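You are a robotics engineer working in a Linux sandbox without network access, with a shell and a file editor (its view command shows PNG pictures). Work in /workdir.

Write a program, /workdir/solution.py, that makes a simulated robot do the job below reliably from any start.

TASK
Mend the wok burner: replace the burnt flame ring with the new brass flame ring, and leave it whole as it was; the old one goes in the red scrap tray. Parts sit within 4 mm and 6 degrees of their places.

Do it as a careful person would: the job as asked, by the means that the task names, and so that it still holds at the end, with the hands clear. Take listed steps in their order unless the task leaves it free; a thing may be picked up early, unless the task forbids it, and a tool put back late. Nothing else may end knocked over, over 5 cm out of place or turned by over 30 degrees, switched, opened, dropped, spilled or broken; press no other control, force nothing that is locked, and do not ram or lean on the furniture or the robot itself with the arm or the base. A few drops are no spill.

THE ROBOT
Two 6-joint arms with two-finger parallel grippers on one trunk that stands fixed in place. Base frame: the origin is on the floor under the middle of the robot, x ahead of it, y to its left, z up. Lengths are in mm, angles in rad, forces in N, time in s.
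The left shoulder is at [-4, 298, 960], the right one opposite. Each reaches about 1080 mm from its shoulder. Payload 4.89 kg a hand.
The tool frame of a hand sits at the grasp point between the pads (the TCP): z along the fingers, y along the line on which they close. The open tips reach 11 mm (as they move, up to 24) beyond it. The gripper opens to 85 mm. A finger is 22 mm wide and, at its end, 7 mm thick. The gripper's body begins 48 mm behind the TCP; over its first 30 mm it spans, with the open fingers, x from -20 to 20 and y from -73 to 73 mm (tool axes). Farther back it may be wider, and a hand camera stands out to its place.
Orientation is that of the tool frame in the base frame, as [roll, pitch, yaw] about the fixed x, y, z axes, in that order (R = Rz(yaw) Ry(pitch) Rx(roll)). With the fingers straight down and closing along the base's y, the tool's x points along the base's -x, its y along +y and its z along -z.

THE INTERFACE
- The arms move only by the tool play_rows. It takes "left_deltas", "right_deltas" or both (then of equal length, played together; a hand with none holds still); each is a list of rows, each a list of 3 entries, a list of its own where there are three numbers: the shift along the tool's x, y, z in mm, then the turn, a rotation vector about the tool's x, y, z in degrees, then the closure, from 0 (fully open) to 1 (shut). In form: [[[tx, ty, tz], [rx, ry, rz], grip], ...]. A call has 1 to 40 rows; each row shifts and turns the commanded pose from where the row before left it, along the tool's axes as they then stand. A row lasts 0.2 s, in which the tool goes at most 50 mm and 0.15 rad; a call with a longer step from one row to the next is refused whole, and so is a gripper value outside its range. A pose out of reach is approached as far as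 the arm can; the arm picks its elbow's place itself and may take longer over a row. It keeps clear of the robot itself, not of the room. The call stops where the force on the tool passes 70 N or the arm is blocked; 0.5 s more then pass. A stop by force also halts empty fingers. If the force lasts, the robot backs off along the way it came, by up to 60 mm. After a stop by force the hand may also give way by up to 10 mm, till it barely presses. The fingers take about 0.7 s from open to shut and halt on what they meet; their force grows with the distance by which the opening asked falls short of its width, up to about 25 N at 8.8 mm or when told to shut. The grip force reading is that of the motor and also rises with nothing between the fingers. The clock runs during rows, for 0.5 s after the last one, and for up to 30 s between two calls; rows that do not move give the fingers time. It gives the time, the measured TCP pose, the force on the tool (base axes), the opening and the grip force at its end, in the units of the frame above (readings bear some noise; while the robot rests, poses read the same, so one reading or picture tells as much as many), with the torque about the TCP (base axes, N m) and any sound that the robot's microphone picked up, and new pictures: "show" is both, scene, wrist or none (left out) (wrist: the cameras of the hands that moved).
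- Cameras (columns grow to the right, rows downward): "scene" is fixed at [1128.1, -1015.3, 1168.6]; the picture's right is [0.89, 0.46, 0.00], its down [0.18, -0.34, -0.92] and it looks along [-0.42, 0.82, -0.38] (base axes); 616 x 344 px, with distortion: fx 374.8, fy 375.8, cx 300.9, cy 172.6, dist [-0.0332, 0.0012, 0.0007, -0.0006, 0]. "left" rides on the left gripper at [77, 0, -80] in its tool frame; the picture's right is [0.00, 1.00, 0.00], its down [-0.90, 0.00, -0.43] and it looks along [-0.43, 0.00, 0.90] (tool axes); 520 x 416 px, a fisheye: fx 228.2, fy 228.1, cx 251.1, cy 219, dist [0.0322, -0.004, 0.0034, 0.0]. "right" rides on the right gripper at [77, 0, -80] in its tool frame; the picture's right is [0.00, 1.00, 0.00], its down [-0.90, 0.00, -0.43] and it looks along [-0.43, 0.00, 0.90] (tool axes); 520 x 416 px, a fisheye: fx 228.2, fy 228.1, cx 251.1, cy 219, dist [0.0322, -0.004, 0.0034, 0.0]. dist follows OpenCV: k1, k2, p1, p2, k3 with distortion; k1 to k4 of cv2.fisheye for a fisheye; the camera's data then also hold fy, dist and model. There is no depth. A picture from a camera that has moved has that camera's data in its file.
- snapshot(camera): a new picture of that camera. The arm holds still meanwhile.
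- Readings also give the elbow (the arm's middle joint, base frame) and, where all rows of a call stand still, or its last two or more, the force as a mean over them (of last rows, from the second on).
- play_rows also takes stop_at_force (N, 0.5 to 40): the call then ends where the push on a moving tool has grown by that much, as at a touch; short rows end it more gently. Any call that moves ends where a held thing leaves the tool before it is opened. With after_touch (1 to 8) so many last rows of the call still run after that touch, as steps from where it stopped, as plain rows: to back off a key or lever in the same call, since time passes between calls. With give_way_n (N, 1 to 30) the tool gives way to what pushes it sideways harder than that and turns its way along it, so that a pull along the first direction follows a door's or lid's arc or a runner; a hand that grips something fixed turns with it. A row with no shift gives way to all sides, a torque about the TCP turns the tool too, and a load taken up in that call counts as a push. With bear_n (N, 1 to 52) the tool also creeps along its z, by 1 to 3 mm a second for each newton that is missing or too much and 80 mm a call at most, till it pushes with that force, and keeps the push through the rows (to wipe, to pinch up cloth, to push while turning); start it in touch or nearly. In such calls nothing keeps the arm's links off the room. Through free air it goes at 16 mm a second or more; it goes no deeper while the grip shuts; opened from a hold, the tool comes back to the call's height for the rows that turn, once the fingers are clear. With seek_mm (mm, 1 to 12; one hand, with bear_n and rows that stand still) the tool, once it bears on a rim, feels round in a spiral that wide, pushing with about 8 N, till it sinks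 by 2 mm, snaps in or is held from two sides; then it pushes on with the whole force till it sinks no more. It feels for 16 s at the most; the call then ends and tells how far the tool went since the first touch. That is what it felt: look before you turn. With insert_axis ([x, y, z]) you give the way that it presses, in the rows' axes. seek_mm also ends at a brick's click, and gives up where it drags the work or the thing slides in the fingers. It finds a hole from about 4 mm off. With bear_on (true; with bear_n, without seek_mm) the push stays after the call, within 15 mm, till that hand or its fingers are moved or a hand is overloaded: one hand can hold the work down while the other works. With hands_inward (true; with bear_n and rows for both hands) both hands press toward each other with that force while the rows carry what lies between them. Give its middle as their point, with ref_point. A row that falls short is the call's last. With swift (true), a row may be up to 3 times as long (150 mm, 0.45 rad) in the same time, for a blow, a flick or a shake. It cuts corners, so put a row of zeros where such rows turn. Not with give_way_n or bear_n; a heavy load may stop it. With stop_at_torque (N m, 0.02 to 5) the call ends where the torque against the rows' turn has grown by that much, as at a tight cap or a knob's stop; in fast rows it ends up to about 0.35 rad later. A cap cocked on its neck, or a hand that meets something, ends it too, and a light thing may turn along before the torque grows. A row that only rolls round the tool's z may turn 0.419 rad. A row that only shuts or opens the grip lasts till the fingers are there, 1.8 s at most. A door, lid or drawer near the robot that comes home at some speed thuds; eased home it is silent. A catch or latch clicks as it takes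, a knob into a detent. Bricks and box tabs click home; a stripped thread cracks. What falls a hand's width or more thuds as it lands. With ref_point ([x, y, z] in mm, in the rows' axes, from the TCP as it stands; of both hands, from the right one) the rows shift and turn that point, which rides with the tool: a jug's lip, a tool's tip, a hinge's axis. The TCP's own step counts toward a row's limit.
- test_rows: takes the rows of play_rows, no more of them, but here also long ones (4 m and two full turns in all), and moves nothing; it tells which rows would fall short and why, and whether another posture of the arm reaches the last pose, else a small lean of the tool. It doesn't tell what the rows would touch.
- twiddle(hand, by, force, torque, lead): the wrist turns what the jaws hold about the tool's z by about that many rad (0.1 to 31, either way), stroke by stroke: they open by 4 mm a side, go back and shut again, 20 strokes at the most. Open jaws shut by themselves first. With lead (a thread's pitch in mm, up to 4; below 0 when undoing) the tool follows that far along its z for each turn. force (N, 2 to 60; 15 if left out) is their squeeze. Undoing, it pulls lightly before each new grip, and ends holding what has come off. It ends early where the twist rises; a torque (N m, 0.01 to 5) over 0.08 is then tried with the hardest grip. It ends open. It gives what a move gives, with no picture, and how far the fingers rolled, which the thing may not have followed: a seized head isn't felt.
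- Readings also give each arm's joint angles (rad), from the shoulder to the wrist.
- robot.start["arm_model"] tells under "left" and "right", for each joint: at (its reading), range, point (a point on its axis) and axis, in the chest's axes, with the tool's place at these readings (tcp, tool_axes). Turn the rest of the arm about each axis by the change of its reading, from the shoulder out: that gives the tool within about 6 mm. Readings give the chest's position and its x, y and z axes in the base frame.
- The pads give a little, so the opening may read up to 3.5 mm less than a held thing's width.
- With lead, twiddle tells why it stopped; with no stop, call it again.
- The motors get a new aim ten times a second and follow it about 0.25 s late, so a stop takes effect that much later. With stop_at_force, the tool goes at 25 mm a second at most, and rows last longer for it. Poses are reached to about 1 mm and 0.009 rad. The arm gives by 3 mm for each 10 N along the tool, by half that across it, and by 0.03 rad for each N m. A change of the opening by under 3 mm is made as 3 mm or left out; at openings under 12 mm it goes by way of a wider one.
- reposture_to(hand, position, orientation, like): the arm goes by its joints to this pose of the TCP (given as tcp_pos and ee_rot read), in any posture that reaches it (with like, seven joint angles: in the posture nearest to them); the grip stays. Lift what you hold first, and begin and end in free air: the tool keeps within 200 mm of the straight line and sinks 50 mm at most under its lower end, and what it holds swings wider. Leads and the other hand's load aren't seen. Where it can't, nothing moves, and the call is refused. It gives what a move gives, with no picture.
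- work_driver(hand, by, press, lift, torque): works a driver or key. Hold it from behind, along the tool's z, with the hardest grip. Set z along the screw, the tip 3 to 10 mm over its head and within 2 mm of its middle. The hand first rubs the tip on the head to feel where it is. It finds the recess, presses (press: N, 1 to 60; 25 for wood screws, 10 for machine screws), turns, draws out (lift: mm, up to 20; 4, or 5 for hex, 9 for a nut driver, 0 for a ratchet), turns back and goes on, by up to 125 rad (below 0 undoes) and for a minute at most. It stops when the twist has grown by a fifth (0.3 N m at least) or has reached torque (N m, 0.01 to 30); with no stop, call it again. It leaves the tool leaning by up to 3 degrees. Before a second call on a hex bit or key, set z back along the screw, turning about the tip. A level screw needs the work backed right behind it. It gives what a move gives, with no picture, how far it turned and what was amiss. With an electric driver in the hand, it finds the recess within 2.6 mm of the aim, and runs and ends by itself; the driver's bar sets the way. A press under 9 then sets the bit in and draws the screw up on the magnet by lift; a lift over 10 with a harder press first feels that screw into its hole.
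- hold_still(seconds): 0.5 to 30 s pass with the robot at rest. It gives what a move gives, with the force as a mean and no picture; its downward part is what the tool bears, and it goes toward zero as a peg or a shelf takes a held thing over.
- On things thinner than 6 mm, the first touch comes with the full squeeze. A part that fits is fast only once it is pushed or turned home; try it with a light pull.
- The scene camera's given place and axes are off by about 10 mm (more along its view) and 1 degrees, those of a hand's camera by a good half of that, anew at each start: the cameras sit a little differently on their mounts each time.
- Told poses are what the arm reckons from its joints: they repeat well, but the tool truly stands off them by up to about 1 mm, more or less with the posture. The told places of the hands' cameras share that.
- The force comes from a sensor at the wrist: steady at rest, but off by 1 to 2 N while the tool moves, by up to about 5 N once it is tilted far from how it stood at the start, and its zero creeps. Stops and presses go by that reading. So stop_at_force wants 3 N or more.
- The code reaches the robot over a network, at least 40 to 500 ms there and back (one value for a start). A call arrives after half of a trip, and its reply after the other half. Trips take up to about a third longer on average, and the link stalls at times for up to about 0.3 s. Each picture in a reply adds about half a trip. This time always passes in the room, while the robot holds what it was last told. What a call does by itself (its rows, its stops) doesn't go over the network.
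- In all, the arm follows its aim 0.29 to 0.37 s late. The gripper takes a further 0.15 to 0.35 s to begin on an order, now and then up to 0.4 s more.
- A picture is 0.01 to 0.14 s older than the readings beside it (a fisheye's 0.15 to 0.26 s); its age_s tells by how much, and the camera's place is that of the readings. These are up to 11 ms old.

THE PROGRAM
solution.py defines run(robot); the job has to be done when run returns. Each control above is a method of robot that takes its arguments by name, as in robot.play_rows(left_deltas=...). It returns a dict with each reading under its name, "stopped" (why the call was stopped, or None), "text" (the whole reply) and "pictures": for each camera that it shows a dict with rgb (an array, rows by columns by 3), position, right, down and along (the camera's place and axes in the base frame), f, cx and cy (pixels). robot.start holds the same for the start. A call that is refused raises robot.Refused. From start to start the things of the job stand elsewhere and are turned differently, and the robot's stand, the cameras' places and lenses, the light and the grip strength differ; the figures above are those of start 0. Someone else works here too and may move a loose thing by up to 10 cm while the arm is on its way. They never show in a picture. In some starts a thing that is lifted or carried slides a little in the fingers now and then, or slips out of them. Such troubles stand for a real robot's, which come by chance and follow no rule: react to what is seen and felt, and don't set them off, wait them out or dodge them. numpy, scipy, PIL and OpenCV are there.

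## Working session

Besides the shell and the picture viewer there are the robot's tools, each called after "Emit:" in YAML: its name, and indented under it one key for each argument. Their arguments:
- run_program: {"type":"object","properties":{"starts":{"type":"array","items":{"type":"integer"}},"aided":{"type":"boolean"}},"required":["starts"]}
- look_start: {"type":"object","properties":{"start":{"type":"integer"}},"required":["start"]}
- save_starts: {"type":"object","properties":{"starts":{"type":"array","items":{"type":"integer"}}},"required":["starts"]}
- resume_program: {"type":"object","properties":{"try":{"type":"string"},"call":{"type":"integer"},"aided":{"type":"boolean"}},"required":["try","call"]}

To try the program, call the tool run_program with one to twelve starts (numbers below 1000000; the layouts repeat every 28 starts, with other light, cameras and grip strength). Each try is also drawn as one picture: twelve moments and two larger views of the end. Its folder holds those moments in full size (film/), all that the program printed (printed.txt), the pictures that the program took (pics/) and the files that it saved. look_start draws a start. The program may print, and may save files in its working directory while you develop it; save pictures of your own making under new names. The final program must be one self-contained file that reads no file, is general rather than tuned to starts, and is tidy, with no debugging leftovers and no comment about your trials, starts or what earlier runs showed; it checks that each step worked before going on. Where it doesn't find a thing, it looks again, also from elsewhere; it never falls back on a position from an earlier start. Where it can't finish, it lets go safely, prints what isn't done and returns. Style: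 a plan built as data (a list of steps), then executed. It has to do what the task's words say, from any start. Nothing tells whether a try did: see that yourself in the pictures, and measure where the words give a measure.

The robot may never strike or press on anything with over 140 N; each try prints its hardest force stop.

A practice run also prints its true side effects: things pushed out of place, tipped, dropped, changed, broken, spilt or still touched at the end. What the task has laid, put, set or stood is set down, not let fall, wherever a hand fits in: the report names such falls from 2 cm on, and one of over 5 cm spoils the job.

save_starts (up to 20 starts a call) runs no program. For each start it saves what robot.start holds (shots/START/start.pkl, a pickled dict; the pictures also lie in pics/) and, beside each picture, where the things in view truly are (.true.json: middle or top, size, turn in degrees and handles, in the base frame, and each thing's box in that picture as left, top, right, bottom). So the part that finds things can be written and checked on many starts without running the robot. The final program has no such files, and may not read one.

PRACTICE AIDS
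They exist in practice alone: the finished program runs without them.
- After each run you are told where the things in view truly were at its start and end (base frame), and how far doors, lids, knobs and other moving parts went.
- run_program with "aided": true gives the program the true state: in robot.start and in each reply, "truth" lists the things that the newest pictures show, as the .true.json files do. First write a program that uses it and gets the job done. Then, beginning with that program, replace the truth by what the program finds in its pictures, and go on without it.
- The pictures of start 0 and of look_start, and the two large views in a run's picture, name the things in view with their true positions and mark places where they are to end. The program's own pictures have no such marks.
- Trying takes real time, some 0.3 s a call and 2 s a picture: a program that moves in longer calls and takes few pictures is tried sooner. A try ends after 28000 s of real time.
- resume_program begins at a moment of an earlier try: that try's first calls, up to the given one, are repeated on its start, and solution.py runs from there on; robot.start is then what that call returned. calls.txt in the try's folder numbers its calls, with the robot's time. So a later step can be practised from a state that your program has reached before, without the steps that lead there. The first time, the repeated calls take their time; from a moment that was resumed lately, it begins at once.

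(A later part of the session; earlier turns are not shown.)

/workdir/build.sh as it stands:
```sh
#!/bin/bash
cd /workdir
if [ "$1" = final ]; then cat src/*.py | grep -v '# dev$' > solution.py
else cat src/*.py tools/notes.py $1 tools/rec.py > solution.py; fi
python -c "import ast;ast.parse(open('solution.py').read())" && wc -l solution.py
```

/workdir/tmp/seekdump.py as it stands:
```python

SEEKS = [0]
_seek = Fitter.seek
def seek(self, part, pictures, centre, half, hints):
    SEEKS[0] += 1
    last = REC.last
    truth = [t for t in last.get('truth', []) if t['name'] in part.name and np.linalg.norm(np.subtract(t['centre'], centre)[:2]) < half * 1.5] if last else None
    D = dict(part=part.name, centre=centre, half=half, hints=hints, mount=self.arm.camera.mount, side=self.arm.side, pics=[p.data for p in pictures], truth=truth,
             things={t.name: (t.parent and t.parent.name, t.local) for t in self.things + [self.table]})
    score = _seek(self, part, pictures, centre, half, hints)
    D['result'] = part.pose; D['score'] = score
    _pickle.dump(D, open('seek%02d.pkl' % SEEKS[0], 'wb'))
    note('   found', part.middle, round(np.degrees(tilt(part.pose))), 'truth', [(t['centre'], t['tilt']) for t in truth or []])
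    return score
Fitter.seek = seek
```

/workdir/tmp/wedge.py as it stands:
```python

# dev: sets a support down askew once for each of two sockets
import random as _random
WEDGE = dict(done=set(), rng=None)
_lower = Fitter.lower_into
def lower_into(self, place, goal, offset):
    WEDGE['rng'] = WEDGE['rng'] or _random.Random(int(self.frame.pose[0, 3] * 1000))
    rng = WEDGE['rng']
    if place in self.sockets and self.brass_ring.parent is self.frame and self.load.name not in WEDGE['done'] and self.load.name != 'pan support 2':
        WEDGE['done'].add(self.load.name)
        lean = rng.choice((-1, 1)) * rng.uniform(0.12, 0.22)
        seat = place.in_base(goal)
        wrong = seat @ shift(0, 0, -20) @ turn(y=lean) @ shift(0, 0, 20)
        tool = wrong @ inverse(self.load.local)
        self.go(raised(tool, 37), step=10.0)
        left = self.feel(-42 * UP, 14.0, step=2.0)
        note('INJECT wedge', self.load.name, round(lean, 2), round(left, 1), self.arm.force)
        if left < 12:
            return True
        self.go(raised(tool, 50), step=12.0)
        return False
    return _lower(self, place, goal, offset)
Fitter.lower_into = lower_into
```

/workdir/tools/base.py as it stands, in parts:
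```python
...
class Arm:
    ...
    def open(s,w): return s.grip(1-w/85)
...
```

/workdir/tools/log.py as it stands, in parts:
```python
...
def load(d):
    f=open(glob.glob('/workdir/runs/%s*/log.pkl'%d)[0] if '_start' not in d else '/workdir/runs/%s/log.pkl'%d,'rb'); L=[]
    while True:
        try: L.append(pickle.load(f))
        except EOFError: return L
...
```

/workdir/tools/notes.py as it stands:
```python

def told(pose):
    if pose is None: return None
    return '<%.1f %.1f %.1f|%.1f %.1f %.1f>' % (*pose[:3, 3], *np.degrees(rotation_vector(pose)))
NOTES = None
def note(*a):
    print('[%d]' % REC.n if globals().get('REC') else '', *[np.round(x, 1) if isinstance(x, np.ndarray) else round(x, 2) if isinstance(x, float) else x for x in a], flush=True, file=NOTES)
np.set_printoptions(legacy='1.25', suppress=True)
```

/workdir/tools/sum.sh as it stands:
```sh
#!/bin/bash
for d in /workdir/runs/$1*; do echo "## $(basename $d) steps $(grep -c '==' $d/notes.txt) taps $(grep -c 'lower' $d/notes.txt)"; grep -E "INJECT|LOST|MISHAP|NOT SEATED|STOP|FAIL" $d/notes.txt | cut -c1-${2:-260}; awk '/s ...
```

Emit:
run_program:
  starts: [40,9,18,37]

```text
start 40: the program ran to its end; ended at 671 s after 324 calls; force stops 0; side effects: none; picture: runs/039_start40/film.png
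truly, at the start (base frame, mm): wok burner frame middle [768.0, -362.0, 782.0], turned -57.0 degrees; wind shield middle [775.0, -358.0, 821.0], turned -57.0 degrees; brass flame ring middle [518.0, -199.0, 751.0], turned 61.0 degrees; burner cap middle [775.0, -358.0, 826.0], turned -57.0 degrees; pan support middle [846.0, -311.0, 840.0], turned 33.0 degrees; pan support middle [700.0, -320.0, 840.0], turned 153.0 degrees; pan support middle [780.0, -442.0, 840.0], turned -87.0 degrees; burnt flame ring middle [775.0, -358.0, 811.0], turned -57.0 degrees; red scrap tray top [1009.0, -562.0, 744.0], turned -57.0 degrees; slotted block middle [629.0, -134.0, 753.0], turned -45.0 degrees
truly, at the end (base frame, mm): wok burner frame middle [768.0, -362.0, 782.0], turned -57.0 degrees; wind shield middle [776.0, -357.0, 821.0], turned -57.0 degrees; brass flame ring middle [776.0, -358.0, 811.0], turned 65.0 degrees; burner cap middle [775.0, -358.0, 826.0], turned -56.0 degrees; pan support middle [845.0, -311.0, 840.0], turned 33.0 degrees; pan support middle [700.0, -320.0, 840.0], turned 154.0 degrees; pan support middle [781.0, -442.0, 840.0], turned -86.0 degrees; burnt flame ring middle [1009.0, -561.0, 755.0], turned -57.0 degrees; red scrap tray top [1009.0, -562.0, 744.0], turned -57.0 degrees; leaflet middle [976.0, -174.0, 873.0], turned -44.0 degrees; red scrap tray middle [1009.0, -562.0, 751.0], turned -57.0 degrees; slotted block middle [630.0, -134.0, 753.0], turned -45.0 degrees
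real 737 cpu 92 calls 324

start 9: the program ran to its end; ended at 814 s after 314 calls; force stops 0; side effects: none; picture: runs/039_start9/film.png
truly, at the start (base frame, mm): wok burner frame middle [788.0, -339.0, 782.0], turned -48.0 degrees; wind shield middle [794.0, -333.0, 821.0], turned -48.0 degrees; brass flame ring middle [521.0, -254.0, 751.0], turned -133.0 degrees; burner cap middle [794.0, -333.0, 826.0], turned -48.0 degrees; pan support middle [857.0, -276.0, 840.0], turned 42.0 degrees; pan support middle [714.0, -307.0, 840.0], turned 162.0 degrees; pan support middle [812.0, -416.0, 840.0], turned -78.0 degrees; burnt flame ring middle [794.0, -333.0, 811.0], turned -48.0 degrees; red scrap tray top [889.0, -600.0, 744.0], turned -80.0 degrees; slotted block middle [629.0, -134.0, 753.0], turned -45.0 degrees
truly, at the end (base frame, mm): wok burner frame middle [788.0, -339.0, 782.0], turned -48.0 degrees; wind shield middle [794.0, -332.0, 821.0], turned -48.0 degrees; brass flame ring middle [795.0, -332.0, 811.0], turned -137.0 degrees; burner cap middle [795.0, -333.0, 826.0], turned -49.0 degrees; pan support middle [857.0, -276.0, 840.0], turned 42.0 degrees; pan support middle [714.0, -307.0, 840.0], turned 162.0 degrees; pan support middle [812.0, -415.0, 840.0], turned -78.0 degrees; burnt flame ring middle [890.0, -600.0, 755.0], turned -50.0 degrees; red scrap tray top [889.0, -600.0, 744.0], turned -80.0 degrees; leaflet middle [1038.0, -180.0, 873.0], turned -51.0 degrees; red scrap tray middle [889.0, -600.0, 751.0], turned -80.0 degrees; slotted block middle [629.0, -134.0, 753.0], turned -45.0 degrees
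real 798 cpu 79 calls 314

start 18: the program ran to its end; ended at 655 s after 309 calls; force stops 0; side effects: none; picture: runs/039_start18/film.png
truly, at the start (base frame, mm): wok burner frame middle [823.0, -265.0, 782.0], turned -47.0 degrees; wind shield middle [829.0, -259.0, 821.0], turned -47.0 degrees; brass flame ring middle [625.0, -161.0, 751.0], turned -110.0 degrees; burner cap middle [829.0, -259.0, 826.0], turned -47.0 degrees; pan support middle [892.0, -202.0, 840.0], turned 43.0 degrees; pan support middle [749.0, -234.0, 840.0], turned 163.0 degrees; pan support middle [848.0, -342.0, 840.0], turned -77.0 degrees; burnt flame ring middle [829.0, -259.0, 811.0], turned -47.0 degrees; red scrap tray top [1018.0, -412.0, 744.0], turned -69.0 degrees; slotted block middle [700.0, 7.0, 753.0], turned -45.0 degrees
truly, at the end (base frame, mm): wok burner frame middle [823.0, -265.0, 782.0], turned -47.0 degrees; wind shield middle [830.0, -259.0, 821.0], turned -47.0 degrees; brass flame ring middle [830.0, -259.0, 811.0], turned -113.0 degrees; burner cap middle [830.0, -259.0, 826.0], turned -47.0 degrees; pan support middle [892.0, -202.0, 840.0], turned 43.0 degrees; pan support middle [749.0, -234.0, 840.0], turned 163.0 degrees; pan support middle [848.0, -342.0, 840.0], turned -77.0 degrees; burnt flame ring middle [1019.0, -410.0, 755.0], turned -39.0 degrees; red scrap tray top [1018.0, -412.0, 744.0], turned -69.0 degrees; leaflet middle [1103.0, -75.0, 873.0], turned -65.0 degrees; red scrap tray middle [1018.0, -412.0, 751.0], turned -69.0 degrees; slotted block middle [700.0, 7.0, 753.0], turned -45.0 degrees
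real 658 cpu 74 calls 309

start 37: the program ran to its end; ended at 780 s after 380 calls; force stops 0; side effects: none; picture: runs/039_start37/film.png
truly, at the start (base frame, mm): wok burner frame middle [788.0, -339.0, 782.0], turned -48.0 degrees; wind shield middle [795.0, -333.0, 821.0], turned -48.0 degrees; brass flame ring middle [521.0, -254.0, 751.0], turned -133.0 degrees; burner cap middle [795.0, -333.0, 826.0], turned -48.0 degrees; pan support middle [857.0, -276.0, 840.0], turned 42.0 degrees; pan support middle [714.0, -306.0, 840.0], turned 162.0 degrees; pan support middle [812.0, -415.0, 840.0], turned -78.0 degrees; burnt flame ring middle [795.0, -333.0, 811.0], turned -48.0 degrees; red scrap tray top [889.0, -600.0, 744.0], turned -80.0 degrees; slotted block middle [629.0, -134.0, 753.0], turned -45.0 degrees
truly, at the end (base frame, mm): wok burner frame middle [788.0, -339.0, 782.0], turned -48.0 degrees; wind shield middle [795.0, -331.0, 821.0], turned -49.0 degrees; brass flame ring middle [794.0, -332.0, 811.0], turned -137.0 degrees; burner cap middle [794.0, -332.0, 826.0], turned -42.0 degrees; pan support middle [857.0, -277.0, 840.0], turned 42.0 degrees; pan support middle [714.0, -307.0, 840.0], turned 162.0 degrees; pan support middle [813.0, -416.0, 840.0], turned -78.0 degrees; burnt flame ring middle [888.0, -599.0, 755.0], turned -51.0 degrees; red scrap tray top [889.0, -600.0, 744.0], turned -80.0 degrees; leaflet middle [1038.0, -180.0, 873.0], turned -51.0 degrees; red scrap tray middle [889.0, -600.0, 751.0], turned -80.0 degrees; slotted block middle [630.0, -135.0, 753.0], turned -45.0 degrees
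Trying again, as the burner cap has slipped.
real 850 cpu 99 calls 380
```

```bash
cd /workdir && tools/sum.sh 039; for s in 40 9; do grep -A12 "INJECT wedge" runs/039_start$s/notes.txt | cut -c1-190 | head -44; done
```

```text
## 039_start18 steps 18 taps 11
[228] INJECT wedge pan support 3 -0.15 11.1 [ 1.6 -1.   1.6]
[270] INJECT wedge pan support 1 -0.21 13.9 [-0.2 -0.3  1.2]
## 039_start37 steps 18 taps 12
[203] 399.6 STOP ['heard: thud', 'stopped in row 10 (right hand): the held thing left the tool; the commanded pose is now the measured one']
[204] LOST burner cap 0.0 [ 762.5 -162.4  871.4]
[204] MISHAP the burner cap has slipped
[260] INJECT wedge pan support 3 -0.17 10.9 [-0.4 -0.5  3.5]
[326] INJECT wedge pan support 1 -0.15 11.4 [1.  1.5 1.2]
## 039_start40 steps 18 taps 12
[232] INJECT wedge pan support 3 0.21 13.2 [-2.2  4.2  1.2]
[285] INJECT wedge pan support 1 -0.16 12.4 [-0.2 -0.3  0.1]
## 039_start9 steps 18 taps 11
[231] INJECT wedge pan support 3 0.18 11.6 [-0.3  3.6 -0.2]
[273] INJECT wedge pan support 1 0.18 12.4 [-2.3 -0.6 -0.2]
[232] INJECT wedge pan support 3 0.21 13.2 [-2.2  4.2  1.2]
[235] held pan support 3 1 38.9 0.63 <0.1 0.0 -0.1|-0.1 -0.3 0.1>
[235] track burner frame 0.75 <0.0 0.0 -0.4|0.0 0.0 -0.0>
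[239] held pan support 3 2 35.5 0.61 <-0.4 0.2 0.3|-0.2 -0.5 0.3>
[239] track burner frame 0.75 <-0.1 -0.1 0.2|0.0 -0.0 0.0>
[242]    steer [ 0.2  0.1 -0. ]
[243] lower (0, 0.9) -0.1 F [ 0.1 -0.1  0.4] at [0.4 0.3 0.3]
[246] track burner frame 0.78 <-0.2 0.1 0.0|-0.1 0.0 0.1>
[246]    seated [0.78, 0.78, 0.51, 0.38, 0.51, 0.46]
[246] confirm pan support 3 0.78 <0.4 0.7 0.1|0.3 0.2 0.1>
[246] == put the pan support 2 back in its socket
[246] route back in its socket [3.1 0. ] <-52.0 90.1 85.0|0.0 0.0 120.0>
[250] track slotted block 0.83 <-0.3 0.1 0.1|0.1 -0.0 0.0>
--
[285] INJECT wedge pan support 1 -0.16 12.4 [-0.2 -0.3  0.1]
[288] held pan support 1 1 42.6 0.69 <0.7 -0.3 1.7|-0.2 0.4 0.0>
[288] track burner frame 0.81 <-0.1 0.2 -0.1|0.0 0.0 0.1>
[292] held pan support 1 2 34.9 0.63 <0.5 -0.2 1.8|-0.3 0.3 -0.2>
[292] track burner frame 0.82 <0.2 -0.1 0.2|0.0 -0.0 -0.0>
[295]    steer [ 0.3 -0.3 -0. ]
[296] lower (0, 0.9) 0.5 F [ 0.3 -0.7 -0.8] at [0.2 0.5 0.8]
[299] track burner frame 0.85 <-0.2 -0.1 -0.1|-0.0 0.1 0.0>
[299]    seated [0.62, 0.62, 0.43, 0.34, 0.46, 0.39]
[299] confirm pan support 1 0.62 <-0.3 -0.4 0.4|-1.1 -0.1 -0.6>
[299] == see the burnt flame ring in the scrap tray
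[303] track scrap tray 0.72 <-0.5 -0.5 -0.4|0.2 0.0 0.2>
[303]    seated [0.81]
[231] INJECT wedge pan support 3 0.18 11.6 [-0.3  3.6 -0.2]
[234] track burner frame 0.76 <0.1 -0.1 -0.0|-0.1 0.0 -0.0>
[234]    seated [0.78, 0.78, 0.45, 0.42, 0.47, 0.54]
[234] confirm pan support 3 0.78 <-0.3 0.8 -0.3|0.4 0.3 0.1>
[234] == put the pan support 2 back in its socket
[234] route back in its socket [3.1 0. ] <-52.0 90.1 85.0|0.0 0.0 120.0>
[238] track slotted block 0.85 <0.2 0.2 0.1|0.0 0.0 -0.0>
[238]    seated [0.83, 0.82, 0.48, 0.35, 0.7, 0.52]
[238] confirm pan support 2 0.83 <0.2 0.0 -0.2|0.0 -0.1 0.0>
[238] take pan support 2 [3.1 0. ] 12 -2.35
[242] grip 12.0 [-0.6  0.2 -0.1] <-0.1 -0.0 0.4|0.2 -0.3 0.3> [ 0.  0. 30.]
[245] held pan support 2 1 30.6 0.58 <0.6 0.3 -1.5|-0.2 -0.7 0.0>
[245] track burner frame 0.78 <0.4 0.1 0.3|0.0 0.0 0.2>
--
[273] INJECT wedge pan support 1 0.18 12.4 [-2.3 -0.6 -0.2]
[276] held pan support 1 1 44.5 0.69 <0.4 0.4 -0.9|0.1 -0.2 -0.2>
[276] track burner frame 0.84 <-0.1 0.4 -0.2|-0.0 0.0 0.1>
[280] held pan support 1 2 44.6 0.69 <0.4 0.4 -0.8|0.0 -0.2 -0.3>
[280] track burner frame 0.83 <0.2 -0.2 0.2|0.0 -0.0 -0.1>
[283]    steer [ 0.3 -0.1 -0. ]
[284] lower (0, 0.9) 0.7 F [ 0.4 -1.3  0.3] at [-0.1  0.6  0.9]
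[287] track burner frame 0.81 <-0.0 -0.1 -0.1|-0.0 0.0 0.1>
[287]    seated [0.68, 0.68, 0.46, 0.38, 0.43, 0.45]
[287] confirm pan support 1 0.68 <0.1 0.7 0.6|0.3 0.0 -0.4>
[287] == see the burnt flame ring in the scrap tray
[293] track scrap tray 0.91 <-0.8 -2.0 -0.3|0.0 -0.0 0.1>
[293]    seated [0.79]
```

```bash
cd /workdir && grep -n "lower\|held\|confirm" runs/035_start40/notes.txt | sed -n '/27[0-9]\]/,$p' | head -24 | cut -c1-170
python - <<'E'
p='tmp/wedge.py'; s=open(p).read()
s=s.replace("rng.uniform(0.12, 0.22)","rng.uniform(0.13, 0.19)").replace("14.0, step=2.0","rng.choice((24.0, 34.0)), step=2.0").replace("left < 12","left < 20").replace(" and self.load.name != 'pan support 2'","")
open(p,'w').write(s)
E
./build.sh "tmp/seekdump.py tmp/wedge.py"
```

```text
236:[270] lower (0, 0) -0.4 F [-0.1  0.7  0.7] at [ 0.2  0.2 -0. ]
238:[273] confirm pan support 3 0.68 <0.3 0.5 0.2|0.7 0.4 0.5>
242:[277] confirm pan support 2 0.82 <0.1 0.1 0.0|0.3 -0.1 -0.0>
245:[284] held pan support 2 1 25.2 0.51 <0.3 0.0 -0.7|-0.0 -0.0 -0.0>
247:[288] held pan support 2 2 21.8 0.48 <0.2 -0.0 -0.4|-0.1 -0.3 0.0>
250:[292] lower (0, 0) 0.7 F [-0.4  0.7 -0.4] at [0.1 0.1 1. ]
252:[295] confirm pan support 2 0.67 <-0.2 0.8 0.2|1.4 0.0 0.1>
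256:[299] confirm pan support 1 0.83 <0.2 -0.1 0.2|-0.1 -0.2 0.1>
259:[306] held pan support 1 1 36.9 0.65 <-0.9 -0.0 23.9|0.1 -0.5 -0.0>
261:[310] held pan support 1 2 30.2 0.6 <-0.7 0.1 23.6|0.0 -0.6 -0.2>
264:[314] lower (0, 0) -0.2 F [-0.5 -0.4  0.7] at [0.3 0.4 0.2]
266:[317] confirm pan support 1 0.59 <0.2 0.7 -0.3|0.5 0.5 -0.0>
269:[321] confirm burnt flame ring 0.79 <-1.0 -0.4 1.1|-1.2 -0.1 -0.0>
272:[325] confirm wind shield 0.89 <0.2 -0.1 0.2|-0.2 0.3 -0.0>
275:[329] confirm burner cap 0.89 <0.3 -0.4 0.0|0.1 -0.6 -0.0>
278:[333] confirm pan support 3 0.7 <-0.1 -0.3 -0.5|-1.1 0.2 -0.3>
281:[337] confirm pan support 2 0.77 <-0.3 -1.4 -0.4|-1.7 0.3 -0.0>
284:[341] confirm pan support 1 0.53 <0.1 -0.2 0.9|-0.4 -0.5 0.2>
1901 solution.py
```

Emit:
run_program:
  starts: [2,13,22,26]

```text
start 2: the program ran to its end; ended at 764 s after 357 calls; force stops 0; side effects: none; picture: runs/040_start2/film.png
truly, at the start (base frame, mm): wok burner frame middle [858.0, -231.0, 782.0], turned -34.0 degrees; wind shield middle [863.0, -223.0, 821.0], turned -34.0 degrees; brass flame ring middle [617.0, -133.0, 751.0], turned 160.0 degrees; burner cap middle [863.0, -223.0, 826.0], turned -34.0 degrees; pan support middle [911.0, -154.0, 840.0], turned 56.0 degrees; pan support middle [779.0, -217.0, 840.0], turned 176.0 degrees; pan support middle [900.0, -299.0, 840.0], turned -64.0 degrees; burnt flame ring middle [863.0, -223.0, 811.0], turned -34.0 degrees; red scrap tray top [1041.0, -444.0, 744.0], turned -26.0 degrees; slotted block middle [700.0, 7.0, 753.0], turned -45.0 degrees
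truly, at the end (base frame, mm): wok burner frame middle [858.0, -231.0, 782.0], turned -34.0 degrees; wind shield middle [864.0, -223.0, 821.0], turned -33.0 degrees; brass flame ring middle [863.0, -223.0, 811.0], turned 155.0 degrees; burner cap middle [864.0, -223.0, 826.0], turned -34.0 degrees; pan support middle [911.0, -153.0, 840.0], turned 55.0 degrees; pan support middle [780.0, -216.0, 840.0], turned 176.0 degrees; pan support middle [900.0, -299.0, 840.0], turned -65.0 degrees; burnt flame ring middle [1041.0, -443.0, 755.0], turned -42.0 degrees; red scrap tray top [1041.0, -444.0, 744.0], turned -26.0 degrees; leaflet middle [1089.0, 5.0, 873.0], turned -51.0 degrees; slotted block middle [700.0, 7.0, 753.0], turned -45.0 degrees; red scrap tray middle [1041.0, -444.0, 751.0], turned -26.0 degrees
real 901 cpu 105 calls 357

start 13: the program ran to its end; ended at 670 s after 298 calls; force stops 0; side effects: none; picture: runs/040_start13/film.png
truly, at the start (base frame, mm): wok burner frame middle [775.0, -349.0, 782.0], turned -35.0 degrees; wind shield middle [780.0, -341.0, 821.0], turned -35.0 degrees; brass flame ring middle [497.0, -202.0, 751.0], turned 93.0 degrees; burner cap middle [780.0, -341.0, 826.0], turned -35.0 degrees; pan support middle [828.0, -272.0, 840.0], turned 55.0 degrees; pan support middle [696.0, -334.0, 840.0], turned 175.0 degrees; pan support middle [816.0, -418.0, 840.0], turned -65.0 degrees; burnt flame ring middle [780.0, -341.0, 811.0], turned -35.0 degrees; red scrap tray top [905.0, -618.0, 744.0], turned -58.0 degrees; slotted block middle [629.0, -134.0, 753.0], turned -45.0 degrees
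truly, at the end (base frame, mm): wok burner frame middle [775.0, -349.0, 782.0], turned -35.0 degrees; wind shield middle [781.0, -342.0, 821.0], turned -35.0 degrees; brass flame ring middle [781.0, -341.0, 811.0], turned 88.0 degrees; burner cap middle [781.0, -341.0, 826.0], turned -36.0 degrees; pan support middle [828.0, -272.0, 840.0], turned 55.0 degrees; pan support middle [696.0, -334.0, 840.0], turned 175.0 degrees; pan support middle [816.0, -418.0, 840.0], turned -65.0 degrees; burnt flame ring middle [907.0, -617.0, 755.0], turned -28.0 degrees; red scrap tray top [905.0, -618.0, 744.0], turned -58.0 degrees; leaflet middle [1060.0, -145.0, 873.0], turned -47.0 degrees; slotted block middle [629.0, -134.0, 753.0], turned -45.0 degrees; red scrap tray middle [905.0, -618.0, 751.0], turned -58.0 degrees
real 771 cpu 77 calls 298

start 22: the program ran to its end; ended at 684 s after 306 calls; force stops 0; side effects: none; picture: runs/040_start22/film.png
truly, at the start (base frame, mm): wok burner frame middle [782.0, 354.0, 782.0], turned -3.0 degrees; wind shield middle [783.0, 363.0, 821.0], turned -3.0 degrees; brass flame ring middle [539.0, 244.0, 751.0], turned -67.0 degrees; burner cap middle [783.0, 363.0, 826.0], turned -3.0 degrees; pan support middle [788.0, 447.0, 840.0], turned 87.0 degrees; pan support middle [708.0, 325.0, 840.0], turned -153.0 degrees; pan support middle [854.0, 316.0, 840.0], turned -33.0 degrees; burnt flame ring middle [783.0, 363.0, 811.0], turned -3.0 degrees; red scrap tray top [1024.0, 334.0, 744.0], turned -20.0 degrees; slotted block middle [490.0, 400.0, 753.0], turned 0.0 degrees; leaflet middle [674.0, 658.0, 873.0], turned -8.0 degrees
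truly, at the end (base frame, mm): wok burner frame middle [783.0, 354.0, 782.0], turned -3.0 degrees; wind shield middle [783.0, 363.0, 821.0], turned -2.0 degrees; brass flame ring middle [783.0, 363.0, 811.0], turned -70.0 degrees; burner cap middle [783.0, 362.0, 826.0], turned -5.0 degrees; pan support middle [788.0, 447.0, 840.0], turned 87.0 degrees; pan support middle [708.0, 325.0, 840.0], turned -153.0 degrees; pan support middle [854.0, 317.0, 840.0], turned -33.0 degrees; burnt flame ring middle [1024.0, 336.0, 755.0], turned -3.0 degrees; red scrap tray top [1024.0, 334.0, 744.0], turned -20.0 degrees; leaflet middle [674.0, 658.0, 873.0], turned -8.0 degrees; red scrap tray middle [1024.0, 334.0, 751.0], turned -20.0 degrees; slotted block middle [491.0, 400.0, 753.0], turned 0.0 degrees
real 801 cpu 81 calls 306

start 26: the program ran to its end; ended at 1042 s after 407 calls; force stops 0; side effects: none; picture: runs/040_start26/film.png
truly, at the start (base frame, mm): wok burner frame middle [829.0, -245.0, 782.0], turned -34.0 degrees; wind shield middle [834.0, -238.0, 821.0], turned -34.0 degrees; brass flame ring middle [575.0, -117.0, 751.0], turned 44.0 degrees; burner cap middle [834.0, -238.0, 826.0], turned -34.0 degrees; pan support middle [882.0, -168.0, 840.0], turned 56.0 degrees; pan support middle [750.0, -231.0, 840.0], turned 176.0 degrees; pan support middle [871.0, -314.0, 840.0], turned -64.0 degrees; burnt flame ring middle [834.0, -238.0, 811.0], turned -34.0 degrees; red scrap tray top [1035.0, -456.0, 744.0], turned -29.0 degrees; slotted block middle [700.0, 7.0, 753.0], turned -45.0 degrees
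truly, at the end (base frame, mm): wok burner frame middle [829.0, -245.0, 782.0], turned -34.0 degrees; wind shield middle [834.0, -238.0, 821.0], turned -30.0 degrees; brass flame ring middle [833.0, -238.0, 811.0], turned 41.0 degrees; burner cap middle [833.0, -238.0, 826.0], turned -33.0 degrees; pan support middle [882.0, -167.0, 840.0], turned 56.0 degrees; pan support middle [749.0, -232.0, 840.0], turned 176.0 degrees; pan support middle [871.0, -313.0, 840.0], turned -64.0 degrees; burnt flame ring middle [1031.0, -455.0, 755.0], turned -28.0 degrees; red scrap tray top [1035.0, -456.0, 744.0], turned -29.0 degrees; leaflet middle [1004.0, 70.0, 873.0], turned -54.0 degrees; slotted block middle [700.0, 7.0, 753.0], turned -45.0 degrees; red scrap tray middle [1035.0, -456.0, 751.0], turned -29.0 degrees
Trying again, as the pan support 1 is not where it should be.
Trying again, as the pan support 1 has slipped.
real 1279 cpu 209 calls 407
```

```bash
cd /workdir && tools/sum.sh 040; for s in 2 26; do grep -A4 "INJECT wedge" runs/040_start$s/notes.txt | cut -c1-170 ; done; awk '/INJECT wedge pan support 1/{n=1} n' runs/040_start26/notes.txt | grep -v "  try\|track" | cut -c1-170 | head -70
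```

```text
## 040_start13 steps 18 taps 9
[228] INJECT wedge pan support 3 -0.14 0.0 [-3.2 -3.9 18. ]
[248] INJECT wedge pan support 2 -0.15 0.0 [-9.5  1.5 22.6]
[268] INJECT wedge pan support 1 0.18 0.0 [-7.8 -6.9 21.7]
## 040_start2 steps 18 taps 13
[239] INJECT wedge pan support 3 -0.18 0.0 [-4.4 -0.9 20.6]
[283] INJECT wedge pan support 2 -0.17 0.0 [-4.3 -0.9 18.9]
[327] INJECT wedge pan support 1 -0.13 0.0 [ 0.5  6.5 13.8]
## 040_start22 steps 18 taps 9
[234] INJECT wedge pan support 3 0.14 0.0 [-13.2   4.9  18.6]
[254] INJECT wedge pan support 2 -0.14 0.0 [-10.6  -4.2  20.2]
[274] INJECT wedge pan support 1 0.14 0.0 [-3.8 -8.8 16.6]
## 040_start26 steps 18 taps 16
[258] INJECT wedge pan support 3 0.18 0.0 [-6.4  4.8 20.5]
[278] INJECT wedge pan support 2 -0.17 0.0 [-7.4  0.6 24.6]
[298] INJECT wedge pan support 1 0.16 0.0 [-0.1 -1.7 29.3]
[301] MISHAP the pan support 1 is not where it should be
[331] 802.7 STOP ['stopped in row 6 (right hand): the held thing left the tool; the commanded pose is now the measured one']
[332] LOST pan support 1 0.0 [ 615.5 -121.4  797.2]
[332] MISHAP the pan support 1 has slipped
[239] INJECT wedge pan support 3 -0.18 0.0 [-4.4 -0.9 20.6]
[242] track burner frame 0.78 <-0.2 0.0 -0.2|-0.0 0.1 0.0>
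[242]    seated [0.56, 0.56, 0.48, 0.48, 0.7, 0.74]
[242] confirm pan support 3 0.74 <-2.0 1.0 7.8|1.2 -9.6 0.1>
[246] track burner frame 0.8 <0.5 0.1 0.2|0.1 -0.1 0.2>
--
[283] INJECT wedge pan support 2 -0.17 0.0 [-4.3 -0.9 18.9]
[286] track burner frame 0.78 <0.2 -0.2 -0.2|0.0 -0.0 0.1>
[286]    seated [0.61, 0.61, 0.58, 0.52, 0.69, 0.71]
[286] confirm pan support 2 0.71 <-0.5 -0.1 8.9|1.0 -9.9 -0.3>
[290] track burner frame 0.79 <-0.0 -0.1 -0.1|-0.0 -0.1 -0.2>
--
[327] INJECT wedge pan support 1 -0.13 0.0 [ 0.5  6.5 13.8]
[330] track burner frame 0.79 <0.1 0.2 -0.1|-0.1 0.0 -0.1>
[330]    seated [0.76, 0.76, 0.5, 0.45, 0.66, 0.44]
[330] confirm pan support 1 0.76 <0.0 0.8 -0.4|0.7 0.8 -0.3>
[330] == see the burnt flame ring in the scrap tray
[258] INJECT wedge pan support 3 0.18 0.0 [-6.4  4.8 20.5]
[261] track burner frame 0.78 <0.0 0.1 -0.1|-0.0 0.0 0.1>
[261]    seated [0.72, 0.72, 0.54, 0.34, 0.49, 0.51]
[261] confirm pan support 3 0.72 <-0.3 0.9 -0.3|0.6 0.2 -0.0>
[261] == put the pan support 2 back in its socket
--
[278] INJECT wedge pan support 2 -0.17 0.0 [-7.4  0.6 24.6]
[281] track burner frame 0.77 <-0.1 -0.1 -0.0|0.0 -0.0 0.0>
[281]    seated [0.68, 0.68, 0.38, 0.25, 0.53, 0.47]
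[281] confirm pan support 2 0.68 <0.6 0.4 0.3|-0.0 0.6 -0.5>
[281] == put the pan support 1 back in its socket
--
[298] INJECT wedge pan support 1 0.16 0.0 [-0.1 -1.7 29.3]
[301] track burner frame 0.84 <0.0 -0.1 -0.1|-0.0 0.0 0.1>
[301]    seated [0.29, 0.29, 0.17, 0.25, 0.2, 0.19]
[301] confirm pan support 1 0.29 <-2.4 1.3 1.2|0.4 0.1 0.9>
[301] MISHAP the pan support 1 is not where it should be
[298] INJECT wedge pan support 1 0.16 0.0 [-0.1 -1.7 29.3]
[301]    seated [0.29, 0.29, 0.17, 0.25, 0.2, 0.19]
[301] confirm pan support 1 0.29 <-2.4 1.3 1.2|0.4 0.1 0.9>
[301] MISHAP the pan support 1 is not where it should be
[310] seek pan support 1 71 0.49 table <888.6 -159.4 840.0|28.0 -43.2 73.4>
[310]    found [ 883.2 -183.1  835.8] 48 truth []
[318] seek pan support 1 113 0.54 table <888.7 -159.5 840.2|28.2 -43.2 73.1>
[318]    found [ 883.1 -183.1  836. ] 48 truth []
[318] route None None None
[320]    seated [0.59]
[320] confirm pan support 1 0.59 <-0.6 -0.2 0.2|-0.8 -0.3 -0.4>
[320] take pan support 1 None 16 -1.96
[324] grip 12.1 [-5.4  5.9  2.7] <2.1 -3.0 -0.5|0.5 0.5 -0.9> [ 0.  0. 30.]
[325] route on the table None <613.5 -135.2 760.6|0.0 -36.7 0.0>
[330] held pan support 1 1 -3.1 0.26 <-0.3 -0.1 -0.0|-0.0 0.1 -0.0>
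[331] 802.7 STOP ['stopped in row 6 (right hand): the held thing left the tool; the commanded pose is now the measured one']
[332] LOST pan support 1 0.0 [ 615.5 -121.4  797.2]
[332] MISHAP the pan support 1 has slipped
[341] seek pan support 1 217 0.71 None <621.5 -129.1 760.6|-2.6 -36.6 -8.0>
[341]    found [ 597.2 -125.5  761.1] 37 truth []
[349] seek pan support 1 272 0.73 None <621.5 -129.0 760.8|-2.7 -36.6 -8.1>
[349]    found [ 597.2 -125.4  761.3] 37 truth []
[349] route back in its socket [3.1 0. ] <104.0 0.0 85.0|0.0 0.0 0.0>
[351] confirm pan support 1 0.77 <-0.2 0.5 -0.4|0.3 0.0 0.3>
[351] take pan support 1 [3.1 0. ] 12 2.99
[355] grip 12.1 [0.8 0.  0.9] <-0.3 -0.5 -0.1|0.0 -0.3 -0.0> [ 0.  0. 30.]
[359] held pan support 1 1 41.0 0.64 <-0.7 0.1 -0.2|0.0 0.1 -0.2>
[363] held pan support 1 2 36.7 0.61 <-0.6 0.1 -0.2|0.0 0.3 -0.2>
[366]    steer [-0.4 -0.3 -0. ]
[367] lower (0, 0) 15.3 F [-0.2  0.5  0.7] at [ 0.4 -0.5 15.6]
[368] lower (0, 0) -5.0 F [-3.9  1.2  6.3] at [ 0.1 -0.6 -0.6]
[371] held pan support 1 1 41.8 0.66 <-0.2 0.0 -0.6|0.0 0.1 -0.0>
[375] held pan support 1 2 34.4 0.59 <-0.2 0.0 -0.6|-0.0 0.2 -0.1>
[378]    steer [ 0.2 -0.2 -0. ]
[379] lower (0, 0.9) -0.6 F [ 0.1 -0.7  0.4] at [ 0.3  0.8 -0.3]
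[382]    seated [0.65, 0.65, 0.49, 0.39, 0.51, 0.5]
[382] confirm pan support 1 0.65 <0.3 1.2 0.1|0.6 0.3 0.1>
[382] == see the burnt flame ring in the scrap tray
[386]    seated [0.78]
[386] confirm burnt flame ring 0.78 <-1.2 0.7 0.1|-1.5 -0.0 -0.0>
[386] == see the wind shield back on the burner
[390]    seated [0.85, 0.85, 0.65, 0.5, 0.74, 0.47, 0.8, 0.51, 0.79, 0.51, 0.77, 0.56, 0.73, 0.47]
[390] confirm wind shield 0.85 <0.0 0.3 -0.3|0.1 -0.0 -0.0>
[390] == see the burner cap back on the burner
[394]    seated [0.87, 0.87, 0.72, 0.26, 0.73, 0.46, 0.75, 0.51, 0.75, 0.51, 0.76, 0.46, 0.75, 0.45]
[394] confirm burner cap 0.87 <-0.7 0.6 -0.6|0.1 -1.1 -0.0>
[394] == see the pan support 3 back in its socket
[398]    seated [0.62, 0.62, 0.45, 0.13, 0.51, 0.38]
[398] confirm pan support 3 0.62 <-0.3 -0.7 -0.4|-1.4 0.5 -0.2>
[398] == see the pan support 2 back in its socket
[402]    seated [0.71, 0.71, 0.44, 0.19, 0.46, 0.3]
[402] confirm pan support 2 0.71 <-0.4 -0.1 -1.2|-0.0 0.4 -0.1>
[402] == see the pan support 1 back in its socket
[406]    seated [0.72, 0.72, 0.6, 0.25, 0.61, 0.31]
[406] confirm pan support 1 0.72 <0.2 -0.7 -0.3|-0.5 -0.2 0.2>
```

```bash
cd /workdir && rm -rf tmp/bak6 && cp -r src tmp/bak6 && ./build.sh final && python tmp/unused.py solution.py; awk 'length>100' solution.py; grep -n "note(\|pickle\|open(\|truth" solution.py; cp solution.py tmp/final_v2.py; md5sum solution.py; df -h /workdir | tail -1
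```

```text
1805 solution.py
unused def run
undefined set()
9dd9c4012dd23a9b90d45d4827ce03f2  solution.py
/dev/vda        252G   11G   71G  14% /
```

Emit:
run_program:
  starts: [45,53,54,55,74,75,76,77]

```text
start 45: the program ran to its end; ended at 669 s after 317 calls; force stops 0; side effects: none; picture: runs/041_start45/film.png
truly, at the start (base frame, mm): wok burner frame middle [808.0, -269.0, 782.0], turned -61.0 degrees; wind shield middle [816.0, -264.0, 821.0], turned -61.0 degrees; brass flame ring middle [635.0, -111.0, 751.0], turned -54.0 degrees; burner cap middle [816.0, -264.0, 826.0], turned -61.0 degrees; pan support middle [890.0, -223.0, 840.0], turned 29.0 degrees; pan support middle [743.0, -221.0, 840.0], turned 149.0 degrees; pan support middle [815.0, -349.0, 840.0], turned -91.0 degrees; burnt flame ring middle [816.0, -264.0, 811.0], turned -61.0 degrees; red scrap tray top [1064.0, -389.0, 744.0], turned -53.0 degrees; slotted block middle [700.0, 7.0, 753.0], turned -45.0 degrees
truly, at the end (base frame, mm): wok burner frame middle [808.0, -269.0, 782.0], turned -61.0 degrees; wind shield middle [816.0, -265.0, 821.0], turned -70.0 degrees; brass flame ring middle [816.0, -265.0, 811.0], turned -56.0 degrees; burner cap middle [817.0, -265.0, 826.0], turned -61.0 degrees; pan support middle [890.0, -224.0, 840.0], turned 29.0 degrees; pan support middle [744.0, -221.0, 840.0], turned 149.0 degrees; pan support middle [815.0, -349.0, 840.0], turned -91.0 degrees; burnt flame ring middle [1053.0, -388.0, 755.0], turned -69.0 degrees; red scrap tray top [1064.0, -389.0, 744.0], turned -53.0 degrees; leaflet middle [1013.0, 16.0, 873.0], turned -44.0 degrees; red scrap tray middle [1064.0, -389.0, 751.0], turned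 -53.0 degrees; slotted block middle [700.0, 7.0, 753.0], turned -45.0 degrees

start 53: the program ran to its end; ended at 657 s after 311 calls; force stops 0; side effects: none; picture: runs/041_start53/film.png
truly, at the start (base frame, mm): wok burner frame middle [767.0, -359.0, 782.0], turned -54.0 degrees; wind shield middle [774.0, -353.0, 821.0], turned -54.0 degrees; brass flame ring middle [502.0, -261.0, 751.0], turned 70.0 degrees; burner cap middle [774.0, -353.0, 826.0], turned -54.0 degrees; pan support middle [842.0, -303.0, 840.0], turned 36.0 degrees; pan support middle [697.0, -319.0, 840.0], turned 156.0 degrees; pan support middle [783.0, -437.0, 840.0], turned -84.0 degrees; burnt flame ring middle [774.0, -353.0, 811.0], turned -54.0 degrees; red scrap tray top [937.0, -584.0, 744.0], turned -69.0 degrees; slotted block middle [629.0, -134.0, 753.0], turned -45.0 degrees
truly, at the end (base frame, mm): wok burner frame middle [767.0, -359.0, 782.0], turned -54.0 degrees; wind shield middle [773.0, -353.0, 821.0], turned -57.0 degrees; brass flame ring middle [774.0, -353.0, 811.0], turned 75.0 degrees; burner cap middle [774.0, -353.0, 826.0], turned -54.0 degrees; pan support middle [843.0, -304.0, 840.0], turned 36.0 degrees; pan support middle [697.0, -319.0, 840.0], turned 156.0 degrees; pan support middle [783.0, -437.0, 840.0], turned -84.0 degrees; burnt flame ring middle [935.0, -583.0, 755.0], turned -55.0 degrees; red scrap tray top [937.0, -584.0, 744.0], turned -69.0 degrees; leaflet middle [974.0, -154.0, 873.0], turned -43.0 degrees; red scrap tray middle [937.0, -584.0, 751.0], turned -69.0 degrees; slotted block middle [630.0, -134.0, 753.0], turned -45.0 degrees

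start 54: the program ran to its end; ended at 635 s after 306 calls; force stops 0; side effects: none; picture: runs/041_start54/film.png
truly, at the start (base frame, mm): wok burner frame middle [829.0, -245.0, 782.0], turned -34.0 degrees; wind shield middle [834.0, -238.0, 821.0], turned -34.0 degrees; brass flame ring middle [575.0, -117.0, 751.0], turned 44.0 degrees; burner cap middle [834.0, -238.0, 826.0], turned -34.0 degrees; pan support middle [882.0, -168.0, 840.0], turned 56.0 degrees; pan support middle [750.0, -231.0, 840.0], turned 176.0 degrees; pan support middle [871.0, -314.0, 840.0], turned -64.0 degrees; burnt flame ring middle [834.0, -238.0, 811.0], turned -34.0 degrees; red scrap tray top [1035.0, -457.0, 744.0], turned -29.0 degrees; slotted block middle [700.0, 7.0, 753.0], turned -45.0 degrees
truly, at the end (base frame, mm): wok burner frame middle [829.0, -245.0, 782.0], turned -34.0 degrees; wind shield middle [834.0, -237.0, 821.0], turned -33.0 degrees; brass flame ring middle [834.0, -237.0, 811.0], turned 40.0 degrees; burner cap middle [834.0, -238.0, 826.0], turned -34.0 degrees; pan support middle [882.0, -168.0, 840.0], turned 56.0 degrees; pan support middle [749.0, -232.0, 840.0], turned 176.0 degrees; pan support middle [871.0, -314.0, 840.0], turned -64.0 degrees; burnt flame ring middle [1036.0, -457.0, 755.0], turned -30.0 degrees; red scrap tray top [1035.0, -457.0, 744.0], turned -29.0 degrees; leaflet middle [1004.0, 70.0, 873.0], turned -54.0 degrees; slotted block middle [700.0, 7.0, 753.0], turned -45.0 degrees; red scrap tray middle [1035.0, -457.0, 751.0], turned -29.0 degrees

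start 55: the program ran to its end; ended at 699 s after 308 calls; force stops 0; side effects: none; picture: runs/041_start55/film.png
truly, at the start (base frame, mm): wok burner frame middle [796.0, -362.0, 782.0], turned -44.0 degrees; wind shield middle [802.0, -356.0, 821.0], turned -44.0 degrees; brass flame ring middle [487.0, -193.0, 751.0], turned -91.0 degrees; burner cap middle [802.0, -356.0, 826.0], turned -44.0 degrees; pan support middle [861.0, -295.0, 840.0], turned 46.0 degrees; pan support middle [720.0, -335.0, 840.0], turned 166.0 degrees; pan support middle [825.0, -437.0, 840.0], turned -74.0 degrees; burnt flame ring middle [802.0, -356.0, 811.0], turned -44.0 degrees; red scrap tray top [993.0, -566.0, 744.0], turned -62.0 degrees; slotted block middle [629.0, -134.0, 753.0], turned -45.0 degrees
truly, at the end (base frame, mm): wok burner frame middle [796.0, -362.0, 782.0], turned -44.0 degrees; wind shield middle [802.0, -356.0, 821.0], turned -45.0 degrees; brass flame ring middle [802.0, -356.0, 811.0], turned -90.0 degrees; burner cap middle [802.0, -357.0, 826.0], turned -46.0 degrees; pan support middle [861.0, -295.0, 840.0], turned 46.0 degrees; pan support middle [720.0, -335.0, 840.0], turned 166.0 degrees; pan support middle [825.0, -437.0, 840.0], turned -74.0 degrees; burnt flame ring middle [991.0, -561.0, 755.0], turned -48.0 degrees; red scrap tray top [993.0, -566.0, 744.0], turned -62.0 degrees; leaflet middle [1069.0, -199.0, 873.0], turned -37.0 degrees; red scrap tray middle [993.0, -566.0, 751.0], turned -62.0 degrees; slotted block middle [630.0, -134.0, 753.0], turned -45.0 degrees

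start 74: the program ran to its end; ended at 634 s after 305 calls; force stops 0; side effects: none; picture: runs/041_start74/film.png
truly, at the start (base frame, mm): wok burner frame middle [823.0, -265.0, 782.0], turned -47.0 degrees; wind shield middle [829.0, -259.0, 821.0], turned -47.0 degrees; brass flame ring middle [625.0, -161.0, 751.0], turned -110.0 degrees; burner cap middle [829.0, -259.0, 826.0], turned -47.0 degrees; pan support middle [892.0, -202.0, 840.0], turned 43.0 degrees; pan support middle [749.0, -234.0, 840.0], turned 163.0 degrees; pan support middle [848.0, -341.0, 840.0], turned -77.0 degrees; burnt flame ring middle [829.0, -259.0, 811.0], turned -47.0 degrees; red scrap tray top [1018.0, -412.0, 744.0], turned -69.0 degrees; slotted block middle [700.0, 7.0, 753.0], turned -45.0 degrees
truly, at the end (base frame, mm): wok burner frame middle [823.0, -265.0, 782.0], turned -47.0 degrees; wind shield middle [830.0, -259.0, 821.0], turned -48.0 degrees; brass flame ring middle [830.0, -258.0, 811.0], turned -113.0 degrees; burner cap middle [830.0, -259.0, 826.0], turned -48.0 degrees; pan support middle [892.0, -201.0, 840.0], turned 42.0 degrees; pan support middle [749.0, -234.0, 840.0], turned 163.0 degrees; pan support middle [848.0, -341.0, 840.0], turned -77.0 degrees; burnt flame ring middle [1020.0, -410.0, 755.0], turned -39.0 degrees; red scrap tray top [1018.0, -412.0, 744.0], turned -69.0 degrees; leaflet middle [1103.0, -75.0, 873.0], turned -65.0 degrees; red scrap tray middle [1018.0, -412.0, 751.0], turned -69.0 degrees; slotted block middle [700.0, 7.0, 753.0], turned -45.0 degrees

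start 75: the program ran to its end; ended at 670 s after 323 calls; force stops 0; side effects: none; picture: runs/041_start75/film.png
truly, at the start (base frame, mm): wok burner frame middle [813.0, -314.0, 782.0], turned -45.0 degrees; wind shield middle [820.0, -307.0, 821.0], turned -45.0 degrees; brass flame ring middle [557.0, -243.0, 751.0], turned -129.0 degrees; burner cap middle [820.0, -307.0, 826.0], turned -45.0 degrees; pan support middle [879.0, -247.0, 840.0], turned 45.0 degrees; pan support middle [738.0, -286.0, 840.0], turned 165.0 degrees; pan support middle [842.0, -389.0, 840.0], turned -75.0 degrees; burnt flame ring middle [820.0, -307.0, 811.0], turned -45.0 degrees; red scrap tray top [1001.0, -493.0, 744.0], turned -63.0 degrees; slotted block middle [629.0, -64.0, 753.0], turned -45.0 degrees
truly, at the end (base frame, mm): wok burner frame middle [813.0, -314.0, 782.0], turned -45.0 degrees; wind shield middle [820.0, -306.0, 821.0], turned -48.0 degrees; brass flame ring middle [820.0, -307.0, 811.0], turned -128.0 degrees; burner cap middle [820.0, -307.0, 826.0], turned -44.0 degrees; pan support middle [879.0, -247.0, 840.0], turned 46.0 degrees; pan support middle [738.0, -286.0, 840.0], turned 165.0 degrees; pan support middle [842.0, -389.0, 840.0], turned -75.0 degrees; burnt flame ring middle [1001.0, -495.0, 755.0], turned -32.0 degrees; red scrap tray top [1001.0, -493.0, 744.0], turned -63.0 degrees; leaflet middle [1005.0, -119.0, 873.0], turned -45.0 degrees; red scrap tray middle [1001.0, -493.0, 751.0], turned -63.0 degrees; slotted block middle [629.0, -63.0, 753.0], turned -45.0 degrees
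Trying again, as the brass flame ring is not where it should be.

start 76: the program ran to its end; ended at 974 s after 354 calls; force stops 0; side effects: none; picture: runs/041_start76/film.png
truly, at the start (base frame, mm): wok burner frame middle [764.0, -348.0, 782.0], turned -37.0 degrees; wind shield middle [769.0, -341.0, 821.0], turned -37.0 degrees; brass flame ring middle [492.0, -201.0, 751.0], turned -146.0 degrees; burner cap middle [769.0, -341.0, 826.0], turned -37.0 degrees; pan support middle [820.0, -274.0, 840.0], turned 53.0 degrees; pan support middle [686.0, -331.0, 840.0], turned 173.0 degrees; pan support middle [802.0, -419.0, 840.0], turned -67.0 degrees; burnt flame ring middle [769.0, -341.0, 811.0], turned -37.0 degrees; red scrap tray top [911.0, -548.0, 744.0], turned -43.0 degrees; slotted block middle [629.0, -134.0, 753.0], turned -45.0 degrees
truly, at the end (base frame, mm): wok burner frame middle [764.0, -348.0, 782.0], turned -37.0 degrees; wind shield middle [770.0, -341.0, 821.0], turned -37.0 degrees; brass flame ring middle [770.0, -340.0, 811.0], turned -155.0 degrees; burner cap middle [770.0, -341.0, 826.0], turned -38.0 degrees; pan support middle [821.0, -273.0, 840.0], turned 53.0 degrees; pan support middle [686.0, -330.0, 840.0], turned 174.0 degrees; pan support middle [803.0, -419.0, 840.0], turned -67.0 degrees; burnt flame ring middle [911.0, -546.0, 755.0], turned -43.0 degrees; red scrap tray top [911.0, -548.0, 744.0], turned -43.0 degrees; leaflet middle [970.0, -100.0, 873.0], turned -47.0 degrees; red scrap tray middle [911.0, -548.0, 751.0], turned -43.0 degrees; slotted block middle [629.0, -134.0, 753.0], turned -45.0 degrees
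Trying again, as the pan support 3 has slipped.

start 77: the program ran to its end; ended at 623 s after 309 calls; force stops 0; side effects: none; picture: runs/041_start77/film.png
truly, at the start (base frame, mm): wok burner frame middle [753.0, -384.0, 782.0], turned -43.0 degrees; wind shield middle [759.0, -378.0, 821.0], turned -43.0 degrees; brass flame ring middle [533.0, -259.0, 751.0], turned 145.0 degrees; burner cap middle [759.0, -378.0, 826.0], turned -43.0 degrees; pan support middle [817.0, -316.0, 840.0], turned 47.0 degrees; pan support middle [676.0, -359.0, 840.0], turned 167.0 degrees; pan support middle [783.0, -459.0, 840.0], turned -73.0 degrees; burnt flame ring middle [759.0, -378.0, 811.0], turned -43.0 degrees; red scrap tray top [970.0, -524.0, 744.0], turned -62.0 degrees; slotted block middle [629.0, -134.0, 753.0], turned -45.0 degrees
truly, at the end (base frame, mm): wok burner frame middle [753.0, -384.0, 782.0], turned -43.0 degrees; wind shield middle [759.0, -378.0, 821.0], turned -43.0 degrees; brass flame ring middle [759.0, -378.0, 811.0], turned 146.0 degrees; burner cap middle [758.0, -378.0, 826.0], turned -43.0 degrees; pan support middle [817.0, -316.0, 840.0], turned 46.0 degrees; pan support middle [676.0, -359.0, 840.0], turned 167.0 degrees; pan support middle [784.0, -459.0, 840.0], turned -73.0 degrees; burnt flame ring middle [971.0, -523.0, 755.0], turned -47.0 degrees; red scrap tray top [970.0, -524.0, 744.0], turned -62.0 degrees; leaflet middle [1066.0, -276.0, 873.0], turned -39.0 degrees; red scrap tray middle [970.0, -524.0, 751.0], turned -62.0 degrees; slotted block middle [630.0, -134.0, 753.0], turned -45.0 degrees
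```

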